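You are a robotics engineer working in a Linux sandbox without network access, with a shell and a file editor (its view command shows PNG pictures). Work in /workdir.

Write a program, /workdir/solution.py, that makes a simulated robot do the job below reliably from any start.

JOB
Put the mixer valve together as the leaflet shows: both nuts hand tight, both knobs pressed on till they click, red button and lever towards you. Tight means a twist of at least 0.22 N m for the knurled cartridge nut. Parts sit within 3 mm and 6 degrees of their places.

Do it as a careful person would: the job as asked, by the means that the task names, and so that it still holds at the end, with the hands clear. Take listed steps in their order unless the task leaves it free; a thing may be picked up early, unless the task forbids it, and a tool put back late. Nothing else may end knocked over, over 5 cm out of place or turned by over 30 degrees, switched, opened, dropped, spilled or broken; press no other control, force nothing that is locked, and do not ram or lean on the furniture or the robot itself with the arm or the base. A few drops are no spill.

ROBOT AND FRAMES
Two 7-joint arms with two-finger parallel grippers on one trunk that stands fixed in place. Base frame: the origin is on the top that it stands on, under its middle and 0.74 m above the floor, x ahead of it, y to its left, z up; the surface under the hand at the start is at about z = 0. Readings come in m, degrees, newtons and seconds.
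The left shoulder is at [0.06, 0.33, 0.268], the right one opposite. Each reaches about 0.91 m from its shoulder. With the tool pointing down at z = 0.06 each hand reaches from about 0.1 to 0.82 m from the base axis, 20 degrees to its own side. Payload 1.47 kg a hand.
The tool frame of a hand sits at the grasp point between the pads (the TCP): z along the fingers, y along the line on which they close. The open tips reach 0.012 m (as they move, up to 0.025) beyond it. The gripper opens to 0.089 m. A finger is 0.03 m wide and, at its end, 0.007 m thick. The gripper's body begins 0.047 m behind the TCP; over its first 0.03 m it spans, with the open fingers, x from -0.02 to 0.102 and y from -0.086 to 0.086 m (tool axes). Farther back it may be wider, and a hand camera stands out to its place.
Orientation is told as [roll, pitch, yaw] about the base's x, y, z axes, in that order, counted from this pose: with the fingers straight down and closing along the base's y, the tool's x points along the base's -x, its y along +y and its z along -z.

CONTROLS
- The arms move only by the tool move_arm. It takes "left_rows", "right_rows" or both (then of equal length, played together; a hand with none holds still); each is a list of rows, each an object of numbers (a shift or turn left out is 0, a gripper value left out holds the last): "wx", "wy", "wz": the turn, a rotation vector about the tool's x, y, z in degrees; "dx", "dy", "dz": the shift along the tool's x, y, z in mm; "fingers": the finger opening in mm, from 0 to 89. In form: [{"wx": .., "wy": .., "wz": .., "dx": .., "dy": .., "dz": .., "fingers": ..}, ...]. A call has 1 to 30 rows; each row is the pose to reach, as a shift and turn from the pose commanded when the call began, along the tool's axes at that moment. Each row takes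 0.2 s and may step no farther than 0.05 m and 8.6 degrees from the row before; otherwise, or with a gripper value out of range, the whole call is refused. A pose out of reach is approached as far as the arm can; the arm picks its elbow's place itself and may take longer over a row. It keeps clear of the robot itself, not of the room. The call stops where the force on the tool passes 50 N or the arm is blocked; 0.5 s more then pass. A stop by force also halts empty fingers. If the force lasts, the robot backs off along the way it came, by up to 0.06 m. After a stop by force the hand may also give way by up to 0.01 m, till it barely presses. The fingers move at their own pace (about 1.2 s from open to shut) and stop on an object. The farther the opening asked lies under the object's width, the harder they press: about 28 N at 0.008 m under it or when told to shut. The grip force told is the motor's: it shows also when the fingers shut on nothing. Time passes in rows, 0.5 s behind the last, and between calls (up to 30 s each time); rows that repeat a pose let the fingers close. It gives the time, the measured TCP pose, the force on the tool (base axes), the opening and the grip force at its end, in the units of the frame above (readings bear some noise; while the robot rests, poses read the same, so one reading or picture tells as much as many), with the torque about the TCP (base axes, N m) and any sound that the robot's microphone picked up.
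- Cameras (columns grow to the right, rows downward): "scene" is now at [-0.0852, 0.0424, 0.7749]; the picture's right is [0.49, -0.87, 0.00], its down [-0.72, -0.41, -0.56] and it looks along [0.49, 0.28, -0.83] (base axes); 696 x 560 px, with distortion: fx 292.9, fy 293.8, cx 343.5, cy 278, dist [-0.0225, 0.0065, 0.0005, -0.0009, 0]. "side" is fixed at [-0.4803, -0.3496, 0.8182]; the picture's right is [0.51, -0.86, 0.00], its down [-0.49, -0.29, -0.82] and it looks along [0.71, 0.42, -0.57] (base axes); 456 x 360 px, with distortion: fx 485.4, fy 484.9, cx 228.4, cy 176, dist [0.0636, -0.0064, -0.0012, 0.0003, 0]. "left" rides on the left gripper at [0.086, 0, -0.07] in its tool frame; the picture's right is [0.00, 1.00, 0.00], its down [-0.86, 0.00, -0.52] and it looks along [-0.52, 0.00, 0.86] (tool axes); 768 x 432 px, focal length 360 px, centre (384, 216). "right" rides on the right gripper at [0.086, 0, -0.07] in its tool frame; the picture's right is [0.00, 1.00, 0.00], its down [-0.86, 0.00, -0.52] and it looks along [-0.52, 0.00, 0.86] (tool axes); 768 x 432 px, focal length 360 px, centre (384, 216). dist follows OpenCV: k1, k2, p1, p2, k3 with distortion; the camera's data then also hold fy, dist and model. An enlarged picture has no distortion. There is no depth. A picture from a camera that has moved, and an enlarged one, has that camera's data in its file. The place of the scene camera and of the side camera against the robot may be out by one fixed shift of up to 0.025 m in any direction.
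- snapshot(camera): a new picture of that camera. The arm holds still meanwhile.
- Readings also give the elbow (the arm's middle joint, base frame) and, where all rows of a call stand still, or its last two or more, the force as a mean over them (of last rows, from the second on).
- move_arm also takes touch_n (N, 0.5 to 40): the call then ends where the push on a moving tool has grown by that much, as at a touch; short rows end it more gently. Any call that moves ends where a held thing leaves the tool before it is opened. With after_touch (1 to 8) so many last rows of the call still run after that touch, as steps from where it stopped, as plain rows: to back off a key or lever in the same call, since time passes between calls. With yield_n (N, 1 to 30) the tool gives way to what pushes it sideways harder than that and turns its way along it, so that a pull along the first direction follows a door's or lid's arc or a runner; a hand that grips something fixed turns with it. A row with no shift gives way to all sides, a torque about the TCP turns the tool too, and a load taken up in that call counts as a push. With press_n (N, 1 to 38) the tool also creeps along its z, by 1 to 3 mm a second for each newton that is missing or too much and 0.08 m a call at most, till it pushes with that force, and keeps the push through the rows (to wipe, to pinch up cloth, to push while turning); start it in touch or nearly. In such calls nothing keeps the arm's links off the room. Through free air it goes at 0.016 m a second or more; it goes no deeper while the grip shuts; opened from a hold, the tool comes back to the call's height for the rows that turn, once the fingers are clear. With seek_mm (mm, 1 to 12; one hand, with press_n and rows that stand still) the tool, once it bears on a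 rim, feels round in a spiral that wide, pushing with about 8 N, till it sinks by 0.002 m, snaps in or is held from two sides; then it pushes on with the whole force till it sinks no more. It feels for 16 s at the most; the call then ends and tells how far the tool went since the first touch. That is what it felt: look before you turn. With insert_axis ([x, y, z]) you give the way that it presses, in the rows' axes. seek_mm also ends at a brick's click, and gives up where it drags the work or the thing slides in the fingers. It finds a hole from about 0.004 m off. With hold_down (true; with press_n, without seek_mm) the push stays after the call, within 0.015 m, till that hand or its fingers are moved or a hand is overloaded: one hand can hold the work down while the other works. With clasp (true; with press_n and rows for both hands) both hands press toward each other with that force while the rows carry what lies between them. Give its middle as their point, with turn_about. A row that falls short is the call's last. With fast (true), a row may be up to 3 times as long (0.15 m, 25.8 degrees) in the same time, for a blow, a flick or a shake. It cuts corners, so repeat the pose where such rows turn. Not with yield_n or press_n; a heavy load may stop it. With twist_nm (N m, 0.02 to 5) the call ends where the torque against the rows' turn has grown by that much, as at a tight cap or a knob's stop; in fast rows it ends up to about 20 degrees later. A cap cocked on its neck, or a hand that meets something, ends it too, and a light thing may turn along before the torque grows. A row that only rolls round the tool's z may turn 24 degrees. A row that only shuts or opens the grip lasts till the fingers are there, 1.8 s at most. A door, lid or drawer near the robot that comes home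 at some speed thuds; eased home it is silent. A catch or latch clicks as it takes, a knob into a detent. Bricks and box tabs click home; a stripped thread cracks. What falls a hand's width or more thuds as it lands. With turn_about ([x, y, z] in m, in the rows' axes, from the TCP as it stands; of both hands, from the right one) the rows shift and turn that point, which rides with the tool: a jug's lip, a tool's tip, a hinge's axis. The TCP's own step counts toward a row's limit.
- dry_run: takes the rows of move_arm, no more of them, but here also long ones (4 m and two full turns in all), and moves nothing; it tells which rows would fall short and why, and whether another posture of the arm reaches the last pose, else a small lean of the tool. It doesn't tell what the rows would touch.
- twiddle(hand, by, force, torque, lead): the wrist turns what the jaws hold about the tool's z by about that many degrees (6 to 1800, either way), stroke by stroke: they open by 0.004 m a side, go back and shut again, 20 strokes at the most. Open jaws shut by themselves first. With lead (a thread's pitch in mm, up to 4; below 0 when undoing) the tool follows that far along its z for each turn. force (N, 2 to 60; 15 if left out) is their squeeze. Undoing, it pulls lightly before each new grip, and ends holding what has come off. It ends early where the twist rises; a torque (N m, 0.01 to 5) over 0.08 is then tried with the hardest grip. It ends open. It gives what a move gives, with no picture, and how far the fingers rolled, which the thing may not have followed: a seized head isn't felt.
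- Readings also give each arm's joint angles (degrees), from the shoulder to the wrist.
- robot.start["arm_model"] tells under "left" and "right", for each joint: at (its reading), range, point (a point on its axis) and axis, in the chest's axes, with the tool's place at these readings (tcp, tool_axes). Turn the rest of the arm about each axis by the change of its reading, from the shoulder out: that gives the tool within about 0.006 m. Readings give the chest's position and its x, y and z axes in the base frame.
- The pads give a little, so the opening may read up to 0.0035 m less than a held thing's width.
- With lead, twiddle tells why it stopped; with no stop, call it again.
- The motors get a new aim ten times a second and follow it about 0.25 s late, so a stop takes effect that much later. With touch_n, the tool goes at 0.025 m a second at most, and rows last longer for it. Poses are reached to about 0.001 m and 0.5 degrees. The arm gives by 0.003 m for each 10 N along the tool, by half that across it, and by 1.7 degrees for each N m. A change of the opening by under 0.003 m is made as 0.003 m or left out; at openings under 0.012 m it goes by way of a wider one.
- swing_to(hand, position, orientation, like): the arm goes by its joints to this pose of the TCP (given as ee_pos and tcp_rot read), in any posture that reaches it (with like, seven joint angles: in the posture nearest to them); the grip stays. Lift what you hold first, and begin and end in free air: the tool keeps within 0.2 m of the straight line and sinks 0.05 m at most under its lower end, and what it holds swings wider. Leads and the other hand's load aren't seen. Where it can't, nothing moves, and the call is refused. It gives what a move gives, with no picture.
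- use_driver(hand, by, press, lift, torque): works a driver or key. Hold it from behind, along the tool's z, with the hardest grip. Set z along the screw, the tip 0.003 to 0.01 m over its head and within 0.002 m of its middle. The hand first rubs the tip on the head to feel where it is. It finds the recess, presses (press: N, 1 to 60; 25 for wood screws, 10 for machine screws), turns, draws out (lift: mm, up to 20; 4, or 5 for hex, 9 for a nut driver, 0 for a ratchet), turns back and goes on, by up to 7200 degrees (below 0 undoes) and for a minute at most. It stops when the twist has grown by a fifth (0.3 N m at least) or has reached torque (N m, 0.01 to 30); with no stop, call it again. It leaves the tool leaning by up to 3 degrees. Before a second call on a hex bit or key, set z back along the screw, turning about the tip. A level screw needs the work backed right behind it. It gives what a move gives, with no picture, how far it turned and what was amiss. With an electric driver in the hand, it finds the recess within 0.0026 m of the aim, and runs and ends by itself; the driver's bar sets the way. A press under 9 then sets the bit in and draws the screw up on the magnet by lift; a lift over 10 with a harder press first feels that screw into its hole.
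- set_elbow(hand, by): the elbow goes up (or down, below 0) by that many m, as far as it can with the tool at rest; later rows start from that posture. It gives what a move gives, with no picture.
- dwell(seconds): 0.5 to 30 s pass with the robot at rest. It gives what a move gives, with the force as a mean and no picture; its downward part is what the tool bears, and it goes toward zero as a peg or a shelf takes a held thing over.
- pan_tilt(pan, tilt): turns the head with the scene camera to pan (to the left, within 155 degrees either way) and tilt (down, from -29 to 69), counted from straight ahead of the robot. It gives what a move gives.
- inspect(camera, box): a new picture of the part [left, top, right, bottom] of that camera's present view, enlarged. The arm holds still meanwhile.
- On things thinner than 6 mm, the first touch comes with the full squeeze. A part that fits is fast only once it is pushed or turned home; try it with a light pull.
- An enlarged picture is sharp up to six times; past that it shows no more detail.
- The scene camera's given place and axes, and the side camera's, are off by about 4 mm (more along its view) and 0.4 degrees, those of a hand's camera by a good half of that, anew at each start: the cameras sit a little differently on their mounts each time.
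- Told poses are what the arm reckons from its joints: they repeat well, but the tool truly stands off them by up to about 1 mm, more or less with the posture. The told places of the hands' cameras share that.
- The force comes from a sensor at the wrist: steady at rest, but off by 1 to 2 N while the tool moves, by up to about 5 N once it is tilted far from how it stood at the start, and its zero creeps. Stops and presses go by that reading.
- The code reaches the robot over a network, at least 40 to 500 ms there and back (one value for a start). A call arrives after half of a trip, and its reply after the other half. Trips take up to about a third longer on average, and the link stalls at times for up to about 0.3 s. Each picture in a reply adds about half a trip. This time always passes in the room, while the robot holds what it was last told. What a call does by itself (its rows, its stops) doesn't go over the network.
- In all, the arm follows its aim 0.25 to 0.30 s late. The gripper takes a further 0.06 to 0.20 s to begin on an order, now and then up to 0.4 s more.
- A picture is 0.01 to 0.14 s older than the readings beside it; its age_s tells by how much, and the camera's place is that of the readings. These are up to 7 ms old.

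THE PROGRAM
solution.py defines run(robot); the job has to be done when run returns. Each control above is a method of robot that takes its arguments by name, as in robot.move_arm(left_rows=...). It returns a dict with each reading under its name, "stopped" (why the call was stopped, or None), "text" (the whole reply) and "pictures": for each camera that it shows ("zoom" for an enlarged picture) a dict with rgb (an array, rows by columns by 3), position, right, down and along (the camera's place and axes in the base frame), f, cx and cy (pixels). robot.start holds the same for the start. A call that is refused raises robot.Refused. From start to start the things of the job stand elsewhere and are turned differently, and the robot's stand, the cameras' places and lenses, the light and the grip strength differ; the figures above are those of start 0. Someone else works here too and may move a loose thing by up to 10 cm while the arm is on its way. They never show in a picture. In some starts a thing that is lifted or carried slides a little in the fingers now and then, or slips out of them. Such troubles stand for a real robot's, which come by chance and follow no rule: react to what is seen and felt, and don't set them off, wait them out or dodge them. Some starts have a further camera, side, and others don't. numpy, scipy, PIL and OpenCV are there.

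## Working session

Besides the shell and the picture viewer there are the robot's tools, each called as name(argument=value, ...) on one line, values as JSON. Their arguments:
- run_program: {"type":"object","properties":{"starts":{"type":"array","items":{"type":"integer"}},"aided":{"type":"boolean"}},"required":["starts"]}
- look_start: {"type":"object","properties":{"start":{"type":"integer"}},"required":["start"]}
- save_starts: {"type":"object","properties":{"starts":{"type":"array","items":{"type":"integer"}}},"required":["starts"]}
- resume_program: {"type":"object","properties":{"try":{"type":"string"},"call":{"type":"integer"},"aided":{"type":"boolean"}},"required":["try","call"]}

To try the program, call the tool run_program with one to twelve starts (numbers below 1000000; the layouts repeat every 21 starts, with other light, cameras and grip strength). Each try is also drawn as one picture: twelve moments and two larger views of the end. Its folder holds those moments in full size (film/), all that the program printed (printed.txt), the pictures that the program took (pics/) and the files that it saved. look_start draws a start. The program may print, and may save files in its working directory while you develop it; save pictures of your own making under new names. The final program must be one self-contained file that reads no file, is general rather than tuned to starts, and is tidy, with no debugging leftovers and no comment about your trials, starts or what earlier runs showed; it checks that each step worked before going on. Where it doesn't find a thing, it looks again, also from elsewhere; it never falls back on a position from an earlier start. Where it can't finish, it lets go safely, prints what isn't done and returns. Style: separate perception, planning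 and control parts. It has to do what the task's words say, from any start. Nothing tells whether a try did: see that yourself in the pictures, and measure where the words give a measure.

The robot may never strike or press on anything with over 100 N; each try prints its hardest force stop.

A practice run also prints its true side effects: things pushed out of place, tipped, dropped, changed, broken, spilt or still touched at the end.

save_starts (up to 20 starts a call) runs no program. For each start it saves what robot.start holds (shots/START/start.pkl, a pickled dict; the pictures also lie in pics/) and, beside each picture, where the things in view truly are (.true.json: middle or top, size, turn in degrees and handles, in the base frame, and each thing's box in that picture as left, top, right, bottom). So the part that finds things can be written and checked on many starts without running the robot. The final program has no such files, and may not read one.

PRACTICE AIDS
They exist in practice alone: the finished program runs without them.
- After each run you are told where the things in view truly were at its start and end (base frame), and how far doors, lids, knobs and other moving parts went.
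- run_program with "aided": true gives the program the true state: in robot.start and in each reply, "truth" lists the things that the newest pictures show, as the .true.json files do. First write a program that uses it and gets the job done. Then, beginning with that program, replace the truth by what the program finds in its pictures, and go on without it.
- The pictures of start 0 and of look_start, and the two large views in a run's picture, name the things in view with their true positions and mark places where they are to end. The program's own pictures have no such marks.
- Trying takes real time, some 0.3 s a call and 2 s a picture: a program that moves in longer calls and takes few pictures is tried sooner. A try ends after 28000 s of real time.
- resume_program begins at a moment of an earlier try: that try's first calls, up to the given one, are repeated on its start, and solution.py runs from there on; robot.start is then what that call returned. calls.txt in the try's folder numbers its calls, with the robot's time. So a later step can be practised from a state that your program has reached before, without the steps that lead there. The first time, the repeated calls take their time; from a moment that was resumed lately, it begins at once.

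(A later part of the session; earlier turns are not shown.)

```bash
cd /workdir; cat src/d_find.py
```

```text
# =============================================================================
# Perception: finding the valve, its surroundings and the loose parts
# =============================================================================

LIKELY = 0.45  # the least score of a match that is worth a closer look
SURE = 0.55  # the least score of a match that is acted on


@dataclass(eq=False)
class Kind:
    """A sort of part: how it looks and how it is held."""
    name: str
    body: Body
    key: tuple  # the paint that gives it away: (paint, height, blob radius)
    width: float  # across the grip
    tips: float  # height of the finger tips on the part
    turns: int = 1  # how many turns about the upright look different
    spins: tuple = tuple(range(0, 360, 15))  # turns of the hand in which it may be held
    alongs: tuple = (0,)  # places along its x at which it may be held

    @property
    def opening(self):
        return self.width + 13

    def spin_cost(self, spins):
        return 0.2 * abs(wrap(2 * (spins - self.spins[0]))) / 2 * (self.turns > 1)


KNOB_SPINS = (90, 60, 75, 105, 120, 240, 255, 270, 285, 300)
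WHITE = Kind("white cartridge", WHITE_CARTRIDGE, (GREY, 32, 7), 18.1, 29.0)
FLOW = Kind("blue cartridge", BLUE_CARTRIDGE, (BLUE, 24, 8), 18.1, 29.0)
NUTS = Kind("cartridge nut", NUT, (BRASS, 13, 12), 35.0, 5.5)
RING = Kind("stop ring", STOP_RING, (RED, 7, 10), 29.6, 2.0)
SLEEVES = Kind("sleeve", SLEEVE, (DARK, 45, 12), 42.3, 27.0)
PLATE = Kind("face plate", FACE_PLATE, (GREY, 10, 30), 56.0, 1.5, 40, (0, 180), (0, -20, 20, -40, 40))
KNOB = Kind("temperature knob", TEMPERATURE_KNOB, (GREY, 29, 12), 41.4, 11.0, 18, KNOB_SPINS)
LEVER = Kind("lever knob", LEVER_KNOB, (GREY, 29, 12), 41.4, 11.0, 24, KNOB_SPINS)
KINDS = (WHITE, FLOW, NUTS, RING, SLEEVES, PLATE, KNOB, LEVER)


@dataclass(eq=False)
class Part:
    kind: Kind
    pose: np.ndarray
    score: float = 0.0

    @property
    def middle(self):
        return apply(self.pose, self.kind.body.middle)

    @property
    def shape(self):
        return self.kind.body, self.pose


def level_grid(pose, half_x, half_y, step, height=0.0):
    x, y = np.meshgrid(np.arange(-half_x, half_x + 1, step), np.arange(-half_y, half_y + 1, step))
    return apply(pose, np.dstack([x, y, np.full(x.shape, height)]).astype(float))


def wood_tones(view, points):
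    """The bench's tones, from points of which most lie on bare wood."""
    rgb = view.sample(points).reshape(-1, 3)
    shades = tones(rgb[rgb.any(1)])
    return np.median(shades[shades[:, 1] > np.percentile(shades[:, 1], 20)], axis=0)


def blobs(view, grid, key, most, visible=None):
    """The points of a grid where a paint is densest; visible(points) tells where to trust the picture."""
    paint, height, radius = key
    points = grid + height * UP
    step = norm(grid[0, 1] - grid[0, 0])
    amount = paint_maps(view.sample(points), view.wood)[paint]
    if visible:
        amount *= cv2.resize(visible(points[1::3, 1::3]).astype(np.float32), amount.shape[::-1])
    density = cv2.GaussianBlur(amount, (0, 0), 0.7 * radius / step)
    density -= 0.6 * cv2.GaussianBlur(amount, (0, 0), 2.0 * radius / step)
    peaks = (density >= cv2.dilate(density, np.ones((int(radius / step) * 2 + 3,) * 2))) & (density > 0.05)
    return grid[peaks][np.argsort(-density[peaks])[:most]]


def turned(pose, angles, about=(0, 0, 0)):
    """The pose turned about the upright through one of its points."""
    pivot = apply(pose, about)
    return [shift(*pivot) @ turn(z=angle) @ shift(*-pivot) @ pose for angle in angles]


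def find_valve(view):
    """The valve's score and pose in a wide picture."""
    grid = level_grid(shift(380), 400, 600, 4)
    best = (0.0, None)
    for spot in blobs(view, grid, (BRASS, 45, 35), 3):
        coarse = view.near(spot, 200, 3.5)
        _, pose = best_match(coarse, VALVE, turned(shift(*spot), range(0, 360, 8)), disc(30, 5), most=90)
        fine = view.near(spot, 200, 1.3)
        best = max(best, best_match(fine, VALVE, turned(pose, np.arange(-6, 7, 1.5)), disc(9, 1.5)), key=lambda b: b[0])
    return best


def find_leaflet(view, valve):
    """The score and pose of the leaflet, which stands behind the valve."""
    pose = valve @ shift(y=230)
    for grain, span, reach in ((8.0, 36, 220), (4.0, 6, 30), (1.6, 2, 8)):
        angles = np.arange(-span, span + 0.1, grain / 2)
        score, pose = best_match(view.near(place(pose) + 130 * UP, 300 + reach, grain), LEAFLET,
                                 turned(pose, angles), disc(reach, 1.2 * grain))
    return score, pose


def find_wall(view, valve, leaflet):
    """A pose on the bench's back edge with y into the wall; just behind the leaflet if no edge shows."""
    behind = apply(inv(valve) @ leaflet, [[-210, 90, 0], [210, 90, 0]])[:, 1].max()
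    best = (0.012, valve @ shift(y=behind))
    for angle in np.arange(-8, 9):
        band = valve @ shift(y=behind + 110) @ turn(z=angle)
        rgb = view.sample(level_grid(band, 620, 140, 3))
        shades = cv2.blur(tones(rgb)[..., 1], (15, 1))
        fall = np.where(rgb[:-4].any(-1) & rgb[4:].any(-1), shades[:-4] - shades[4:], 0)
        strength = np.clip(fall, -0.1, 0.1).mean(1)
        if strength.max() > best[0]:
            best = (strength.max(), band @ shift(y=3 * (strength.argmax() + 2) - 140))
    return best[1]


def locate(view, kind, stance, spot, reach, turns, screens=()):
    """The best fit of a part in a given stance, with its middle within reach of a spot on the bench."""
    body = kind.body
    middle = apply(stance, body.middle)
    pose = shift(spot[0] - middle[0], spot[1] - middle[1]) @ stance
    centre = apply(pose, body.middle)
    grain = max(1.4, body.size / 35) if turns > 1 else 1.2
    coarse = view.near(centre, body.size + reach + 4, grain)
    _, pose = best_match(coarse, body, turned(pose, np.arange(turns) * 360 / turns, body.middle),
                         disc(reach, 1.5 * grain), screens, most=110)
    fine = view.near(centre, body.size + reach + 4, max(0.8, 0.9 / view.density(centre)))
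    angles = np.linspace(-1, 1, 5) * 200 / turns if turns > 1 else [0]
    score, pose = best_match(fine, body, turned(pose, angles, body.middle), disc(2.5 * grain, 0.8), screens)
    return Part(kind, pose, score)


def lean_plate(view, plate):
    """The best fit of the face plate, which may lie flat, on its rest, or lean on something."""
    centre = shift(*FACE_PLATE.middle)
    close = view.near(plate.middle, 130, max(1.2, 0.9 / view.density(plate.middle)))
    sight = (view.eye - plate.middle) / (view.eye - plate.middle)[2]
    stances = [shift(*height * sight) @ plate.pose @ centre @ turn(*tilt) @ inv(centre) for height, *tilt in (
        (0, 0, 0), (12, 0, 0), (7, 0, 5), (7, 0, -5), (7, 13, 0), (7, -13, 0))]
    fits = []
    for stance in stances:
        _, pose = best_match(close, FACE_PLATE, turned(stance, (-3, 0, 3), FACE_PLATE.middle), disc(7, 1.5), most=130)
        pose = refine(view, FACE_PLATE, pose, (3, 3, 3, 4, 2, 2), axes=pose, windows=(4, 3, 2, 1.2, 0.8, 0.6))
        fits.append(Part(PLATE, pose, score_of(view, FACE_PLATE, pose)))
    return max(fits, key=lambda fit: fit.score)


def score_of(view, body, pose, screens=()):
    centre = apply(pose, body.middle)
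    close = view.near(centre, body.size + 4, max(0.6, 0.9 / view.density(centre)))
    return best_match(close, body, [pose], np.zeros((1, 3)), screens)[0]


def overlap(a, b):
    """Whether two parts claim the same room."""
    return any(p.kind.body.distance(apply(inv(p.pose), q.middle)) < 5 for p, q in ((a, b), (b, a)))


def best_apart(parts):
    """The parts that don't overlap with a better one, best first."""
    kept = []
    for part in sorted(parts, key=lambda p: -p.score):
        if not any(overlap(part, other) for other in kept):
            kept.append(part)
    return kept


def find_parts(view, kinds, grid, visible):
    """The standing parts that a picture shows on a grid."""
    found = []
    for kind in kinds:
        for spot in blobs(view, grid, kind.key, 6 if kind.key[0] == GREY else 4, visible):
            part = locate(view, kind, shift(), spot, 30 if kind is PLATE else 20, kind.turns)
            if kind is PLATE and part.score > 0.35:
                part = lean_plate(view, part)
            if part.score > LIKELY and visible(part.middle[None])[0]:
                found.append(part)
    return best_apart(found)


def refind(view, part, screens=()):
    """A part on the bench, measured in a close picture."""
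    body = part.kind.body
    if part.kind is PLATE:
        return lean_plate(view, part)
    close = view.near(part.middle, body.size + 12, 0.6)
    angles = np.arange(-9, 10, 3) if part.kind.turns > 1 else [0]
    _, pose = best_match(close, body, turned(part.pose, angles), disc(6, 0.6), screens)
    pose = refine(view, body, pose, (2, 2, 0.7, 0, 0, 3 * (part.kind.turns > 1)), screens, windows=(1.2, 0.7, 0.45))
    return Part(part.kind, pose, score_of(view, body, pose, screens))


def find_in_hand(view, part, tool, opening):
    """A held part, which may have slid or swung between the pads since it was at `part.pose`."""
    body, screens = part.kind.body, [(fingers_body(opening), tool)]
    close = view.near(part.middle, body.size + 18, 0.6 if body.size < 60 else 1.0)
    pads = tool @ shift(z=finger_reach(opening) - 8)
    offsets = disc(12, 0.75)[:, [0, 2, 1]] @ tool[:3, :3].T
    best = None
    for swings_tried in ((0,), (-6, 6), (-12, 12, -18, 18, -25, 25)):
        starts = [pads @ turn(y=swing) @ inv(pads) @ part.pose for swing in swings_tried]
        if part.kind in (KNOB, LEVER):
            starts = [pose for start in starts for pose in turned(start, (-6, 0, 6))]
        for start in starts:
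            _, pose = best_match(close, body, [start], offsets, screens)
            pose = refine(view, body, pose, (2, 0.5, 2, 0.5, 3, 3 * (part.kind.turns > 1)), screens, tool,
                          windows=(1.2, 0.8, 0.5, 0.4, 0.4))
            fit = Part(part.kind, pose, score_of(view, body, pose, screens))
            best = fit if best is None or fit.score > best.score + 0.01 else best
        if best.score > 0.7:
            break
    return best


def find_on_seat(view, kind, seat, screens):
    """A part on or above its seat."""
    close = view.near(apply(seat, kind.body.middle) + 12 * UP, kind.body.size + 24, 0.6 if kind is not PLATE else 1.0)
    offsets = np.vstack([disc(1.2, 0.6) + rise * UP for rise in np.arange(-2, 36, 0.75)])
    _, pose = best_match(close, kind.body, [seat], offsets, screens)
    pose = refine(view, kind.body, pose, (0.5, 0.5, 2, 1, 1, 3 * (kind.turns > 1)), screens, windows=(1.2, 0.8, 0.5, 0.4))
    return Part(kind, pose, score_of(view, kind.body, pose, screens))


def find_valve_closely(view, valve):
    """The valve's score and pose in a hand's picture, from a rough pose."""
    close = view.near(place(valve), 200, 2.0)
    score, pose = best_match(close, VALVE, turned(valve, range(-6, 7, 2)), disc(45, 2.5), most=130)
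    return score, refine(view, VALVE, pose, (3, 3, 0, 0, 0, 2), windows=(4, 3, 2, 1.2))


def fit_mount(views, valve):
    """From pictures of the valve from several sides: how the camera is off its given place, and the valve's pose."""
    error = shift()
    for body, windows in ((VALVE, (4, 3, 2, 1.5, 1.0)), (VALVE_TOP, (1.0, 0.7, 0.5, 0.4, 0.4))):
        def placement(x, view):
            return view.pose @ error @ nudge(x[:6]), valve @ shift(*x[6:8]) @ turn(z=x[8])

        x = fit_edges(views, body, placement, (2.5, 2.5, 3, 0.3, 0.3, 0.3, 4, 4, 1), windows=windows)
        error, valve = error @ nudge(x[:6]), placement(x, views[0])[1]
    return error, valve


def align_to_valve(view, valve):
    """The view with its camera shifted so that it shows the valve where that is known to be."""
    score, seen = best_match(view.near(place(valve), 200, 1.3), VALVE, [valve], disc(45, 1.5), most=130)
    if score < LIKELY:
        return view
    camera = shift(*place(valve) - place(seen)) @ view.pose
    sight = view.near(place(valve), 1, 1).pose

    def placement(x, _):
        return shift(*sight[:3, :3] @ x) @ camera, valve

    return view.posed(placement(fit_edges([view], VALVE, placement, (3, 3, 12), windows=(4, 3, 2, 1.5, 1.5)), view)[0])
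```

```bash
cd /workdir; cat src/e_kin.py src/f_world.py
```

```text
# =============================================================================
# Planning: the arms' kinematics and the room they take up
# =============================================================================

# Balls that fill the right arm with all joints at zero: link, centre from the base, radius.
LINK_BALLS = np.array([
    (1, 0, 0, 200, 50), (1, 0, 0, 265, 56), (1, 0, 45, 268, 54),
    (2, 0, 88, 268, 55), (2, 0, 85, 330, 52), (2, 0, 60, 385, 55), (2, 0, 15, 430, 54),
    (3, 0, 0, 490, 48), (3, 25, 0, 530, 50), (3, 52, 0, 561, 52),
    (4, 52, -40, 561, 48), (4, 52, -75, 561, 50), (4, 25, -78, 625, 50), (4, 0, -70, 680, 50),
    (4, -20, -30, 700, 50), (4, -25, 0, 725, 48),
    (5, -25, 0, 775, 44), (5, -25, -35, 820, 48), (5, -25, -65, 860, 44), (5, -25, -65, 903, 44),
    (6, -25, -10, 903, 44), (6, -65, 0, 900, 44), (6, -101, 0, 890, 46), (6, -101, 0, 930, 46),
    (6, -101, 0, 975, 44)], float)
SHOULDER_BALLS = slice(0, 6)
WRIST_BALLS = slice(19, None)  # with those of the hand, which follow
JOINT_COSTS = np.array([1.0, 1.0, 0.8, 0.8, 0.5, 0.5, 0.3])


def hand_balls(opening):
    """Balls that fill the gripper, in the tool frame: centre and radius."""
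    tip, pad = finger_reach(opening), opening / 2
    balls = [(0, 0, -132, 45), (0, 18, -98, 40), (0, -18, -98, 40), (0, 25, -70, 24), (0, -25, -70, 24),
             (0, 0, -70, 24), (-50, 0, -100, 32), (86, 0, -72, 26), (55, 0, -92, 16)]
    for side in (-1, 1):
        balls += [(x, side * (pad + 3.5), tip - back, 3.5) for x in (-11.5, 0, 11.5) for back in (3.5, 11)]
        balls += [(x, side * (pad + 6), tip - back, 6.5) for x in (-9, 9) for back in (21, 32)]
        balls += [(x, side * (pad + 12), tip - 46, 12) for x in (-5, 5)]
        balls += [(0, side * (pad + 22), tip - 64, 19), (0, side * (pad + 22), tip - 88, 20)]
    return np.array(balls, float)


def part_balls(part):
    """A row of balls round a part."""
    body = part.kind.body
    half = (body.high - body.low) / 2
    count = int(np.ceil(half.max() / np.median(half)))
    way = np.eye(3)[half.argmax()] * half.max()
    centres = apply(part.pose, np.linspace(body.middle - way, body.middle + way, 2 * count + 1)[1::2])
    return np.c_[centres, np.full(count, 1.2 * np.median(half))]


def carried(poses, balls):
    """Balls at each of several poses."""
    centres = balls[:, :3] @ np.swapaxes(poses[..., :3, :3], -1, -2) + poses[..., None, :3, 3]
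    return np.concatenate([centres, np.broadcast_to(balls[:, 3:], centres.shape[:-1] + (1,))], axis=-1)


class Kinematics:
    """One arm's joints. All methods work on stacks of joint angles or poses."""

    def __init__(self, start, hand):
        model = start["arm_model"][hand]
        chest = frame(*start["chest axes"], 1000 * np.array(start["chest position"]))
        self.side = 1 if hand == "right" else -1
        self.limits = np.array(model["range"], float)
        self.limits[3, 0] = 25  # a straighter elbow can't guide the tool
        self.points, self.axes = np.zeros((2, 7, 3))
        unwound = chest
        for k, (point, axis, angle) in enumerate(zip(1000 * np.array(model["point"]), model["axis"], model["at"])):
            axis = np.array(axis) / norm(axis)
            self.points[k], self.axes[k] = apply(unwound, point), unwound[:3, :3] @ axis
            unwound = unwound @ shift(*point) @ turn(*(-angle * axis)) @ shift(*-point)
        self.tool = unwound @ frame(*model["tool_axes"], 1000 * np.array(model["tcp"]))
        self.base = self.points[0] * [1, 1, 0]

    def links(self, angles):
        """How each link is moved from where it is with all joints at zero."""
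        joints = np.zeros((len(angles), 7, 4, 4))
        turns = Rotation.from_rotvec((np.radians(angles)[..., None] * self.axes).reshape(-1, 3))
        joints[..., :3, :3] = turns.as_matrix().reshape(-1, 7, 3, 3)
        joints[..., :3, 3] = self.points - (joints[..., :3, :3] @ self.points[..., None])[..., 0]
        joints[..., 3, 3] = 1
        for k in range(1, 7):
            joints[:, k] = joints[:, k - 1] @ joints[:, k]
        return joints

    def poses(self, angles):
        return self.links(np.atleast_2d(angles))[:, 6] @ self.tool

    def balls(self, angles, tool):
        """The balls of the links, followed by those that ride with the tool."""
        links = self.links(np.atleast_2d(angles))
        centres = np.c_[LINK_BALLS[:, 1:4] * [1, self.side, 1] + self.base, np.ones(len(LINK_BALLS))]
        balls = (links[:, LINK_BALLS[:, 0].astype(int) - 1] @ centres[..., None])[..., 0]
        balls[..., 3] = LINK_BALLS[:, 4]
        return np.concatenate([balls, carried(links[:, 6] @ self.tool, tool)], axis=1)

    def slack(self, angles):
        """How far the joints keep from their limits."""
        return np.minimum(angles - self.limits[:, 0], self.limits[:, 1] - angles).min(-1)

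    def seeds(self, poses, posture):
        """A posture, turned toward each pose at the shoulder and at the wrist."""
        way = poses[:, :3, 3] - self.base
        own = place(self.poses(posture)[0]) - self.base
        angles = np.tile(np.array(posture, float), (len(poses), 1))
        angles[:, 0] = wrap(angles[:, 0] + self.side * (np.degrees(np.arctan2(way[:, 1], way[:, 0])) - heading(own)))
        tools = self.poses(angles)
        left = np.swapaxes(tools[:, :3, :3], 1, 2) @ poses[:, :3, :3]
        roll = np.degrees(np.arctan2(left[:, 1, 0] - left[:, 0, 1], left[:, 0, 0] + left[:, 1, 1]))
        angles[:, 6] = wrap(angles[:, 6] + roll * np.sign(self.axes[6] @ self.tool[:3, 2]))
        return angles

    def solve(self, poses, seeds, still):
        """Joint angles near the seeds for the poses, with one joint kept still; NaN where there are none."""
        angles = np.array(seeds, float)
        busy = np.arange(len(angles))
        for _ in range(20):
            if not len(busy):
                break
            links = self.links(angles[busy])
            tools = links[:, 6] @ self.tool
            twist = Rotation.from_matrix(poses[busy, :3, :3] @ np.swapaxes(tools[:, :3, :3], 1, 2)).as_rotvec()
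            miss = np.c_[poses[busy, :3, 3] - tools[:, :3, 3], 300 * twist]
            axes = (links[..., :3, :3] @ self.axes[..., None])[..., 0]
            points = (links[..., :3, :3] @ self.points[..., None])[..., 0] + links[..., :3, 3]
            rates = np.concatenate([np.cross(axes, tools[:, None, :3, 3] - points), 300 * axes], axis=2)
            rates[:, still] = 0
            step = np.degrees(rates @ np.linalg.solve(np.swapaxes(rates, 1, 2) @ rates + 20 * np.eye(6), miss[..., None]))
            angles[busy] += step[..., 0] / np.maximum(1, abs(step).max(1) / 25)
            busy = busy[abs(miss).max(1) > 0.3]
        angles[busy] = np.nan
        return angles
# =============================================================================
# Planning: what stands in the way
# =============================================================================

AMPLE = 50.0  # wider gaps count as this wide


class World:
    """What is known of the bench, and the arms that work on it."""

    def __init__(self, arms, valve, leaflet, wall):
        self.arms, self.valve, self.leaflet, self.wall = arms, valve, leaflet, wall
        self.loose, self.mounted = [], []

    def other(self, arm):
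        return next(a for a in self.arms if a is not arm)

    def fixtures(self):
        return [(VALVE, self.valve), (EASEL, self.leaflet), (WALL, self.wall), (STAND, shift()), (POLE, POLE_POSE),
                *[(ARM_FOOT, shift(*arm.kin.base)) for arm in self.arms]]

    def things(self, without=()):
        parts = [part.shape for part in self.loose + self.mounted if part not in without]
        return self.fixtures() + [(PLATE_REST, self.valve)] + parts

    def clearance(self, arm, without=(), other_balls=None):
        """A function that tells how far each stack of the arm's balls keeps from everything else."""
        things = self.things(without)
        others = self.other(arm).balls() if other_balls is None else other_balls

        def gaps(balls):
            own = ball_gaps(balls[:, WRIST_BALLS], balls[:, SHOULDER_BALLS]) + 12
            moving = balls[:, 2:]
            flat = moving.reshape(-1, 4)
            gap = np.minimum(room_round(flat, things), (cdist(flat[:, :3], others[:, :3]) - others[:, 3]).min(1) - flat[:, 3])
            return np.minimum(gap.reshape(moving.shape[:2]).min(1), own)

        return gaps

    def visible(self, eye, points, balls=None):
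        """Which points neither the valve, its surroundings nor an arm hides from the eye."""
        balls = np.vstack([arm.balls() for arm in self.arms]) if balls is None else balls
        flat = points.reshape(-1, 3)
        seen = ~behind_balls(eye, flat, balls)
        for body, pose in self.fixtures() + [part.shape for part in self.mounted]:
            back = inv(pose)
            seen[seen] = ~body.blocks(apply(back, flat[seen]), apply(back, eye))
        return seen.reshape(points.shape[:-1])


def room_round(balls, things):
    """The gap between each ball and the nearest thing."""
    gap = np.full(len(balls), AMPLE)
    for body, pose in things:
        near = np.flatnonzero(norm(balls[:, :3] - apply(pose, body.middle), axis=1) - body.size - balls[:, 3] < gap)
        local = apply(inv(pose), balls[near, :3])
        close = box_distance(local, body.low, body.high) - balls[near, 3] < gap[near]
        if close.any():
            near = near[close]
            gap[near] = np.minimum(gap[near], body.distance(local[close]) - balls[near, 3])
    return gap


def ball_gaps(ones, others):
    """The least gap between two sets of balls, stack by stack."""
    distance = norm(ones[..., :, None, :3] - others[..., None, :, :3], axis=-1)
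    return (distance - ones[..., :, None, 3] - others[..., None, :, 3]).min((-1, -2))


def lowest(balls):
    return (balls[..., 2] - balls[..., 3]).min(-1)


def behind_balls(eye, points, balls):
    ways = (points - eye) / norm(points - eye, axis=1)[:, None]
    centres = balls[:, :3] - eye
    tangent = (centres ** 2).sum(1) - balls[:, 3] ** 2
    return (ways @ centres[tangent > 0].T > np.sqrt(tangent[tangent > 0])).any(1)


# =============================================================================
# Planning: routes through free air
# =============================================================================

PLAIN = (0, 0, 0, 130, 0, 45, 0)
CARRY_FLOOR = 55.0  # routes stay above parts that may not have been seen


def stations(kin, rings, wrists):
    """Postures with the tool upright, all round the base, at the given (radius, height) and wrist angles."""
    poses = np.array([upright_tool(kin.base + [radius, 0, height], 180) for radius, height in rings])
    ahead = kin.solve(poses, kin.seeds(poses, PLAIN), 2)
    return np.array([[shoulder, *angles[1:6], wrist] for angles in ahead[kin.slack(ahead) > 3]
                     for shoulder in range(-165, 166, 15) for wrist in wrists])


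def raised(kin, angles):
    """Postures with the tool straight above where it is."""
    poses = np.array([shift(z=rise) for rise in (70, 150, 250)]) @ kin.poses(angles)
    found = kin.solve(poses, [angles] * 3, 4 if abs(angles[4]) > 90 else 2)
    return found[kin.slack(found) > 3]


def between(one, other):
    return np.linspace(one, other, 3 + int(norm((other - one) * JOINT_COSTS) / 2.2))


def plan_route(world, arm, goal, margin, other_balls=None):
    """Postures from the arm's present one to the goal, or None. The margin may shrink toward both ends."""
    kin, tool, gaps = arm.kin, arm.tool_balls(), world.clearance(arm, other_balls=other_balls)

    def room(angles):
        balls = kin.balls(angles, tool)
        return np.minimum(gaps(balls), lowest(balls) - CARRY_FLOOR)

    ends = np.array([arm.angles, goal])
    end_room = room(ends) - 2

    def free(angles):
        away = cdist(angles * JOINT_COSTS, ends * JOINT_COSTS)
        return room(angles) >= np.minimum((end_room + 0.5 * np.maximum(away - 4, 0)).min(1), margin)

    if free(between(*ends)).all():
        return ends
    rings = ((170, 420), (250, 220), (260, 400), (420, 220), (430, 420), (600, 280))
    nodes = np.vstack([raised(kin, ends[0]), raised(kin, ends[1]), stations(kin, rings, ends[:, 6])])
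    nodes = np.vstack([ends, nodes[free(nodes)]])
    lengths = cdist(nodes * JOINT_COSTS, nodes * JOINT_COSTS)
    lengths = lengths + 25 + lengths ** 2 / 600
    checked = set()
    for _ in range(400):
        total, before = dijkstra(lengths, indices=1, return_predecessors=True)
        if np.isinf(total[0]):
            break
        path = [0]
        while path[-1] != 1:
            path.append(before[path[-1]])
        for edge in set(zip(path, path[1:])) - checked:
            if free(between(*nodes[list(edge)])).all():
                checked.add(edge)
            else:
                lengths[edge] = lengths[edge[::-1]] = np.inf
        if checked.issuperset(zip(path, path[1:])):
            return nodes[path]
    return None


def swings(kin, one, other):
    """The stops on a way between two postures, so that the tool never strays far from a straight line."""
    tools = kin.poses(np.linspace(one, other, 9))[:, :3, 3]
    astray = norm(tools - np.linspace(tools[0], tools[-1], 9), axis=1).max()
    if astray < 120 and tools[:, 2].min() > tools[[0, -1], 2].min() - 25:
        return [other]
    return swings(kin, one, (one + other) / 2) + swings(kin, (one + other) / 2, other)


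def rests(world, arm, merit):
    """The arm's present posture and its drawn-in ones, best first; `merit` judges stacks of its balls."""
    angles = stations(arm.kin, ((170, 420), (260, 400)), [arm.angles[6]])
    clear = world.clearance(arm)(arm.kin.balls(angles, arm.tool_balls())) > 25
    angles = np.vstack([arm.angles, angles[clear]])
    ways = norm((angles - arm.angles) * JOINT_COSTS, axis=1)
    return angles[np.argsort(0.1 * ways + 10 * (ways > 0) - merit(arm.kin.balls(angles, arm.tool_balls())))]


def plan_travel(world, approach):
    """A route for the other arm to step aside, and one for this arm to the top of an approach; or None."""
    arm, other = approach.arm, world.other(approach.arm)
    work, way = (arm.kin.balls(angles, arm.tool_balls()).reshape(-1, 4) for angles in (
        [approach.angles, approach.low_angles], np.linspace(arm.angles, approach.angles, 8)))

    def merit(balls):
        room = ball_gaps(balls, work)
        return 2 * np.minimum(room, 45) + 0.5 * np.clip(room, 0, 100) + 0.4 * np.clip(ball_gaps(balls, way), -40, 60)

    choices = rests(world, other, merit)
    for margin, rank in itertools.product((25, 10), (0, 1, 4, 9)):
        rest = choices[min(rank, len(choices) - 1)]
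        balls = other.kin.balls(rest, other.tool_balls())[0]
        route = plan_route(world, arm, approach.angles, margin, balls) if ball_gaps(balls, work) > 6 else None
        aside = plan_route(world, other, rest, margin) if route is not None else None
        if aside is not None:
            return aside, route
    return None


def column(arm):
    """The balls of an arm that can't be moved out of the way."""
    return np.array([[*arm.kin.base[:2], height, 62] for height in range(200, 560, 60)])
```

```bash
cd /workdir; cat src/g_plan.py src/h_arm.py
```

```text
# =============================================================================
# Planning: grasps and placings
# =============================================================================

# Families of postures: penalty, a member, the joint that is kept still.
FAMILIES = ((0, PLAIN, 2),
            (14, (0, 0, 35, 130, 0, 45, 0), 2), (14, (0, 0, -35, 130, 0, 45, 0), 2),
            (28, (0, -10, -35, 160, 165, -35, 0), 4), (28, (0, -10, 35, 160, -165, -35, 0), 4))
BACK_OFF = 90.0  # from a grasp up to the pose that looks at it
HOVER = 135.0  # height of a part's foot while it is carried over the valve
DETOUR = 70.0  # penalty for setting a part down and taking it anew


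@dataclass
class Approach:
    """A straight way for one arm from a pose in free air down to a working pose."""
    arm: object
    high: np.ndarray
    low: np.ndarray
    angles: np.ndarray  # at the high pose
    low_angles: np.ndarray
    cost: float
    direct: bool = True  # whether the part can go to its place in this grip


def rate(world, arm, lows, highs, costs, openings, without=(), only_best=True):
    """The approach for each pair of poses, or None where there is none (or a better one is known)."""
    kin, gaps = arm.kin, world.clearance(arm, without, column(world.other(arm)))
    tool = np.vstack([hand_balls(opening) for opening in openings])
    found = [None] * len(lows)
    best = np.full(len(lows), np.inf)
    for penalty, posture, still in FAMILIES:
        rows = np.flatnonzero(costs + penalty < (best.min() if only_best else best))
        if not len(rows):
            break
        low = kin.solve(lows[rows], kin.seeds(lows[rows], posture), still)
        rows, low = rows[kin.slack(low) > 7], low[kin.slack(low) > 7]
        high = kin.solve(highs[rows], low, still)
        sound = (kin.slack(high) > 7) & (abs(high - low).max(1) < 45) & (abs(low - posture)[:, 2:5:2].max(1) < 60)
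        rows, low, high = rows[sound], low[sound], high[sound]
        if not len(rows):
            continue
        room = np.full(len(rows), AMPLE)
        for share in (0, 0.15, 0.5, 1):
            balls = kin.balls(low + share * (high - low), tool)
            balls[..., 3] += 6 * (balls[..., 3] > 20)
            room = np.minimum(room, gaps(balls))
        total = (costs[rows] + penalty + 40 * np.exp(-np.maximum(room, 0) / 8)
                 + 25 * np.exp((7 - np.minimum(kin.slack(low), kin.slack(high))) / 8)
                 + 0.06 * norm((high - arm.angles) * JOINT_COSTS, axis=1))
        for k in np.flatnonzero((room > 0.5) & (total < best[rows])):
            row = rows[k]
            best[row], found[row] = total[k], Approach(arm, highs[row], lows[row], high[k], low[k], total[k])
    return found


def cheapest(approaches):
    return min((a for a in approaches if a), key=lambda a: a.cost, default=None)


def grip_pose(kind, spin, along=0.0, rise=0.0, lean=0.0):
    """A tool pose in the part's frame. A leaning tool holds with the low corner of its pads."""
    corner = shift(along, 0, kind.tips + rise + 7 * abs(np.sin(np.radians(lean))))
    return corner @ turn(z=spin) @ DOWN @ turn(y=lean) @ shift(8 * np.sign(lean), 0, -finger_reach(kind.width))


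def over_valve(poses, foot):
    """Tool poses raised so that a part whose foot was at a height hovers over the valve."""
    return shift(z=HOVER - foot) @ poses


def plan_placing(world, arm, kind, hold, seat):
    """The best way to bring a held part, at `hold` in the tool frame, to its seat."""
    spins = range(0, 360, 15) if kind.turns == 1 else [0]
    lows = np.array([seat @ turn(z=spin) @ inv(hold) for spin in spins])
    return cheapest(rate(world, arm, lows, over_valve(lows, seat[2, 3]), np.zeros(len(lows)), [kind.width + 6]))


def placing_costs(world, arm, kind, grips, seat):
    """What it takes to seat a part in each grip; infinite where it can't be done."""
    if kind.turns == 1:
        placing = plan_placing(world, arm, kind, inv(grips[0]), seat)
        return np.full(len(grips), placing.cost if placing else np.inf)
    lows = seat @ grips
    placings = rate(world, arm, lows, over_valve(lows, seat[2, 3]), np.zeros(len(lows)), [kind.width + 6], only_best=False)
    return np.array([placing.cost if placing else np.inf for placing in placings])


def plan_grasp(world, part, seat, without=()):
    """The best approach of either arm to a part that stands on its foot; with a seat, one that suits it."""
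    kind, found = part.kind, []
    pose = part.pose @ turn(z=-yaw_of(part.pose)) if kind.turns == 1 else part.pose
    choices = np.array(list(itertools.product(kind.spins, kind.alongs, (0, 2, 4) if tilt_of(pose) > 2 else (0,))))
    openings = [kind.opening, kind.width]
    pads = np.vstack([hand_balls(opening) for opening in openings])
    for lean in (0, 15, -15, 30, -30):
        if found and cheapest(found).cost < DETOUR + abs(lean):
            break
        grips = np.array([grip_pose(kind, *choice, lean) for choice in choices])
        costs = abs(lean) + 0.3 * abs(choices[:, 1]) + 3 * choices[:, 2] + kind.spin_cost(choices[:, 0])
        costs[lowest(carried(pose @ grips, pads)) < 1] = np.inf
        for arm in world.arms:
            placing = np.full(len(grips), np.inf)
            if seat is not None and lean == 0:
                placing = 0.5 * placing_costs(world, arm, kind, grips, seat)
            approaches = rate(world, arm, pose @ grips, pose @ grips @ shift(z=-BACK_OFF),
                              costs + np.minimum(placing, DETOUR), openings, (part, *without))
            for approach, cost in zip(approaches, placing):
                if approach:
                    approach.direct = cost < DETOUR
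                    found.append(approach)
    return cheapest(found)


def plan_set_down(world, arm, kind, hold, shunned=()):
    """The best way to stand a held part on a free spot near the valve, away from the shunned points."""
    spots = level_grid(world.valve @ shift(y=-110), 330, 210, 20).reshape(-1, 3)
    things = world.things()
    poses = [shift(*spot) @ turn(z=yaw_of(world.valve)) for spot in spots]
    balls = np.array([part_balls(Part(kind, pose)) for pose in poses])
    room = room_round(balls.reshape(-1, 4), things).reshape(balls.shape[:2]).min(1)
    reach = cdist(spots, [a.kin.base for a in world.arms])
    costs = AMPLE - room + 0.03 * norm(spots - place(world.valve), axis=1) + 0.3 * np.maximum(300 - reach.min(1), 0)
    for point in shunned:
        costs[norm(spots - point * [1, 1, 0], axis=1) < 60 + kind.body.size] = np.inf
    order = [k for k in np.argsort(costs)[:24] if room[k] > 12 and np.isfinite(costs[k])]
    if not order:
        return None
    spins = range(0, 360, 180 if kind is PLATE else 30)
    lows = np.array([poses[k] @ turn(z=spin) @ inv(hold) for k in order for spin in spins])
    return cheapest(rate(world, arm, lows, shift(z=BACK_OFF) @ lows, np.repeat(costs[order], len(spins)), [kind.opening]))


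def plan_valve_view(world, arm, along, wrist):
    """A pose that looks down on the valve from a point along it, with the wrist near an angle."""
    point = apply(world.valve, [along, 0, 155])
    turns = np.arange(-45, 46, 15)
    poses = np.array([upright_tool(point, heading(point - arm.kin.base) - 180 - arm.kin.side * wrist + t) for t in turns])
    return cheapest(rate(world, arm, poses, poses, 0.5 * abs(turns), [arm.opening]))


def plan_search_view(world, spots, chances):
    """The pose of either hand from which its camera sees the likeliest spots."""
    likeliest = np.argsort(-chances)[:400]
    spots, chances = spots[likeliest], chances[likeliest] / chances[likeliest].sum()
    best = None
    for arm in world.arms:
        angles = stations(arm.kin, ((230, 300), (420, 260), (600, 240)), (-135, -45, 45, 135))
        balls, fixed = arm.kin.balls(angles, arm.tool_balls()), column(world.other(arm))
        clear = world.clearance(arm, other_balls=fixed)(balls) > 30
        for posture, pose, own in zip(angles[clear], arm.kin.poses(angles[clear]), balls[clear]):
            camera = pose @ arm.mount
            seen = arm.frames(camera, spots) & (norm(spots - place(camera), axis=1) < 500)
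            way = 0.0004 * norm((posture - arm.angles) * JOINT_COSTS)
            if best is None or way - chances[seen].sum() < best.cost:
                seen[seen] = world.visible(place(camera), spots[seen], np.vstack([own, fixed]))
                best = cheapest([best, Approach(arm, pose, pose, posture, posture, way - chances[seen].sum())])
    return best
# =============================================================================
# Control: one arm with its camera
# =============================================================================

ROW_KEYS = ("dx", "dy", "dz", "wx", "wy", "wz")


class Setback(Exception):
    """A step went wrong and can be tried again."""


class Slipped(Setback):
    """The held part has left the fingers."""


class GiveUp(Exception):
    """The job can't be finished."""


def camera_pose(picture):
    return frame(picture["right"], picture["down"], picture["along"], 1000 * np.array(picture["position"]))


def as_view(picture, wood=None):
    return View(picture["rgb"], camera_pose(picture), picture["f"], (picture["cx"], picture["cy"]), wood)


class Arm:
    def __init__(self, robot, hand):
        self.robot, self.hand = robot, hand
        self.kin = Kinematics(robot.start, hand)
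        self.load = None  # the held part, with its pose in the tool frame
        self.valve = None  # the valve's pose as this arm reckons it
        self.read(robot.start)
        self.lens = as_view(robot.start["pictures"][hand])
        self.mount = inv(self.pose) @ self.lens.pose

    # -- state ----------------------------------------------------------------

    def read(self, reply):
        self.pose = shift(*1000 * np.array(reply[f"{self.hand}_ee_pos"]))
        self.pose[:3, :3] = Rotation.from_euler("xyz", reply[f"{self.hand}_tcp_rot"], degrees=True).as_matrix()
        self.pose = self.pose @ DOWN
        self.angles = np.array(reply[f"{self.hand}_joint angles"], float)
        self.opening = 1000 * reply[f"{self.hand}_width"]
        self.force = np.array(reply[f"{self.hand}_contact_force"])
        self.stopped, self.text = reply["stopped"], reply["text"]
        if self.load and self.opening < self.load.kind.width - 5:
            self.load = None
            raise Slipped(place(self.pose))

    def tool_balls(self):
        return np.vstack([hand_balls(self.opening)] + ([part_balls(self.load)] if self.load else []))

    def balls(self):
        return self.kin.balls(self.angles, self.tool_balls())[0]

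    def held(self):
        """The held part in the base frame."""
        return Part(self.load.kind, self.pose @ self.load.pose)

    # -- camera ---------------------------------------------------------------

    def frames(self, camera, points):
        """Which points the camera would have in its picture from a pose."""
        return self.lens.covers(self.lens.posed(camera).project(points), 25)

    def look(self, point=None, radius=0.0):
        """A picture of the whole view, or an enlarged one round a point."""
        if point is None:
            picture = self.robot.snapshot(camera=self.hand)["pictures"][self.hand]
        else:
            lens = self.lens.posed(self.pose @ self.mount)
            half = lens.extent * np.clip(radius * lens.density(point) / lens.extent[1], 1 / 12, 1 / 2)
            middle = np.clip(lens.project(point), half, lens.extent - half)
            box = np.round(np.r_[middle - half, middle + half]).astype(int).tolist()
            picture = self.robot.inspect(camera=self.hand, box=box)["pictures"]["zoom"]
        return as_view(picture, self.lens.wood).posed(self.pose @ self.mount)

    # -- motion ---------------------------------------------------------------

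    def play(self, rows, **options):
        self.read(self.robot.move_arm(**{f"{self.hand}_rows": rows}, **options))

    def glide(self, pose, step=25.0, **options):
        """Goes straight to a pose, `step` mm a row; tells whether nothing stopped it."""
        six = as_six(inv(self.pose) @ pose)
        count = int(np.clip(np.ceil(max(norm(six[:3]) / step, norm(six[3:]) / 6)), 1, 30))
        self.play([dict(zip(ROW_KEYS, (six * k / count).tolist())) for k in range(1, count + 1)], **options)
        return not self.stopped

    def grip(self, opening):
        self.play([{"fingers": float(opening)}])

    def let_go(self, opening):
        self.load = None
        self.grip(opening)

    def swing(self, angles, pose=None):
        pose = self.kin.poses(angles)[0] if pose is None else pose
        orientation = Rotation.from_matrix((pose @ inv(DOWN))[:3, :3]).as_euler("xyz", degrees=True)
        try:
            self.read(self.robot.swing_to(hand=self.hand, position=(place(pose) / 1000).tolist(),
                                          orientation=orientation.tolist(), like=angles.tolist()))
        except self.robot.Refused as refusal:
            raise Setback(f"the {self.hand} arm can't go that way: {refusal}")
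        if self.stopped:
            raise Setback(f"the {self.hand} arm was stopped: {self.stopped}")

    def follow(self, route):
        for one, other in zip(route, route[1:]):
            if abs(other - one).max() > 0.2:
                for stop in swings(self.kin, one, other):
                    self.swing(stop)

    def twiddle(self, by, lead, torque):
        """Turns what is between the jaws; tells whether the twist rose to the torque."""
        self.read(self.robot.twiddle(hand=self.hand, by=by, force=25, torque=torque, lead=lead))
        return "rose to the torque" in self.text

    def clicked(self):
        return "snap" in self.text or "click" in self.text
```

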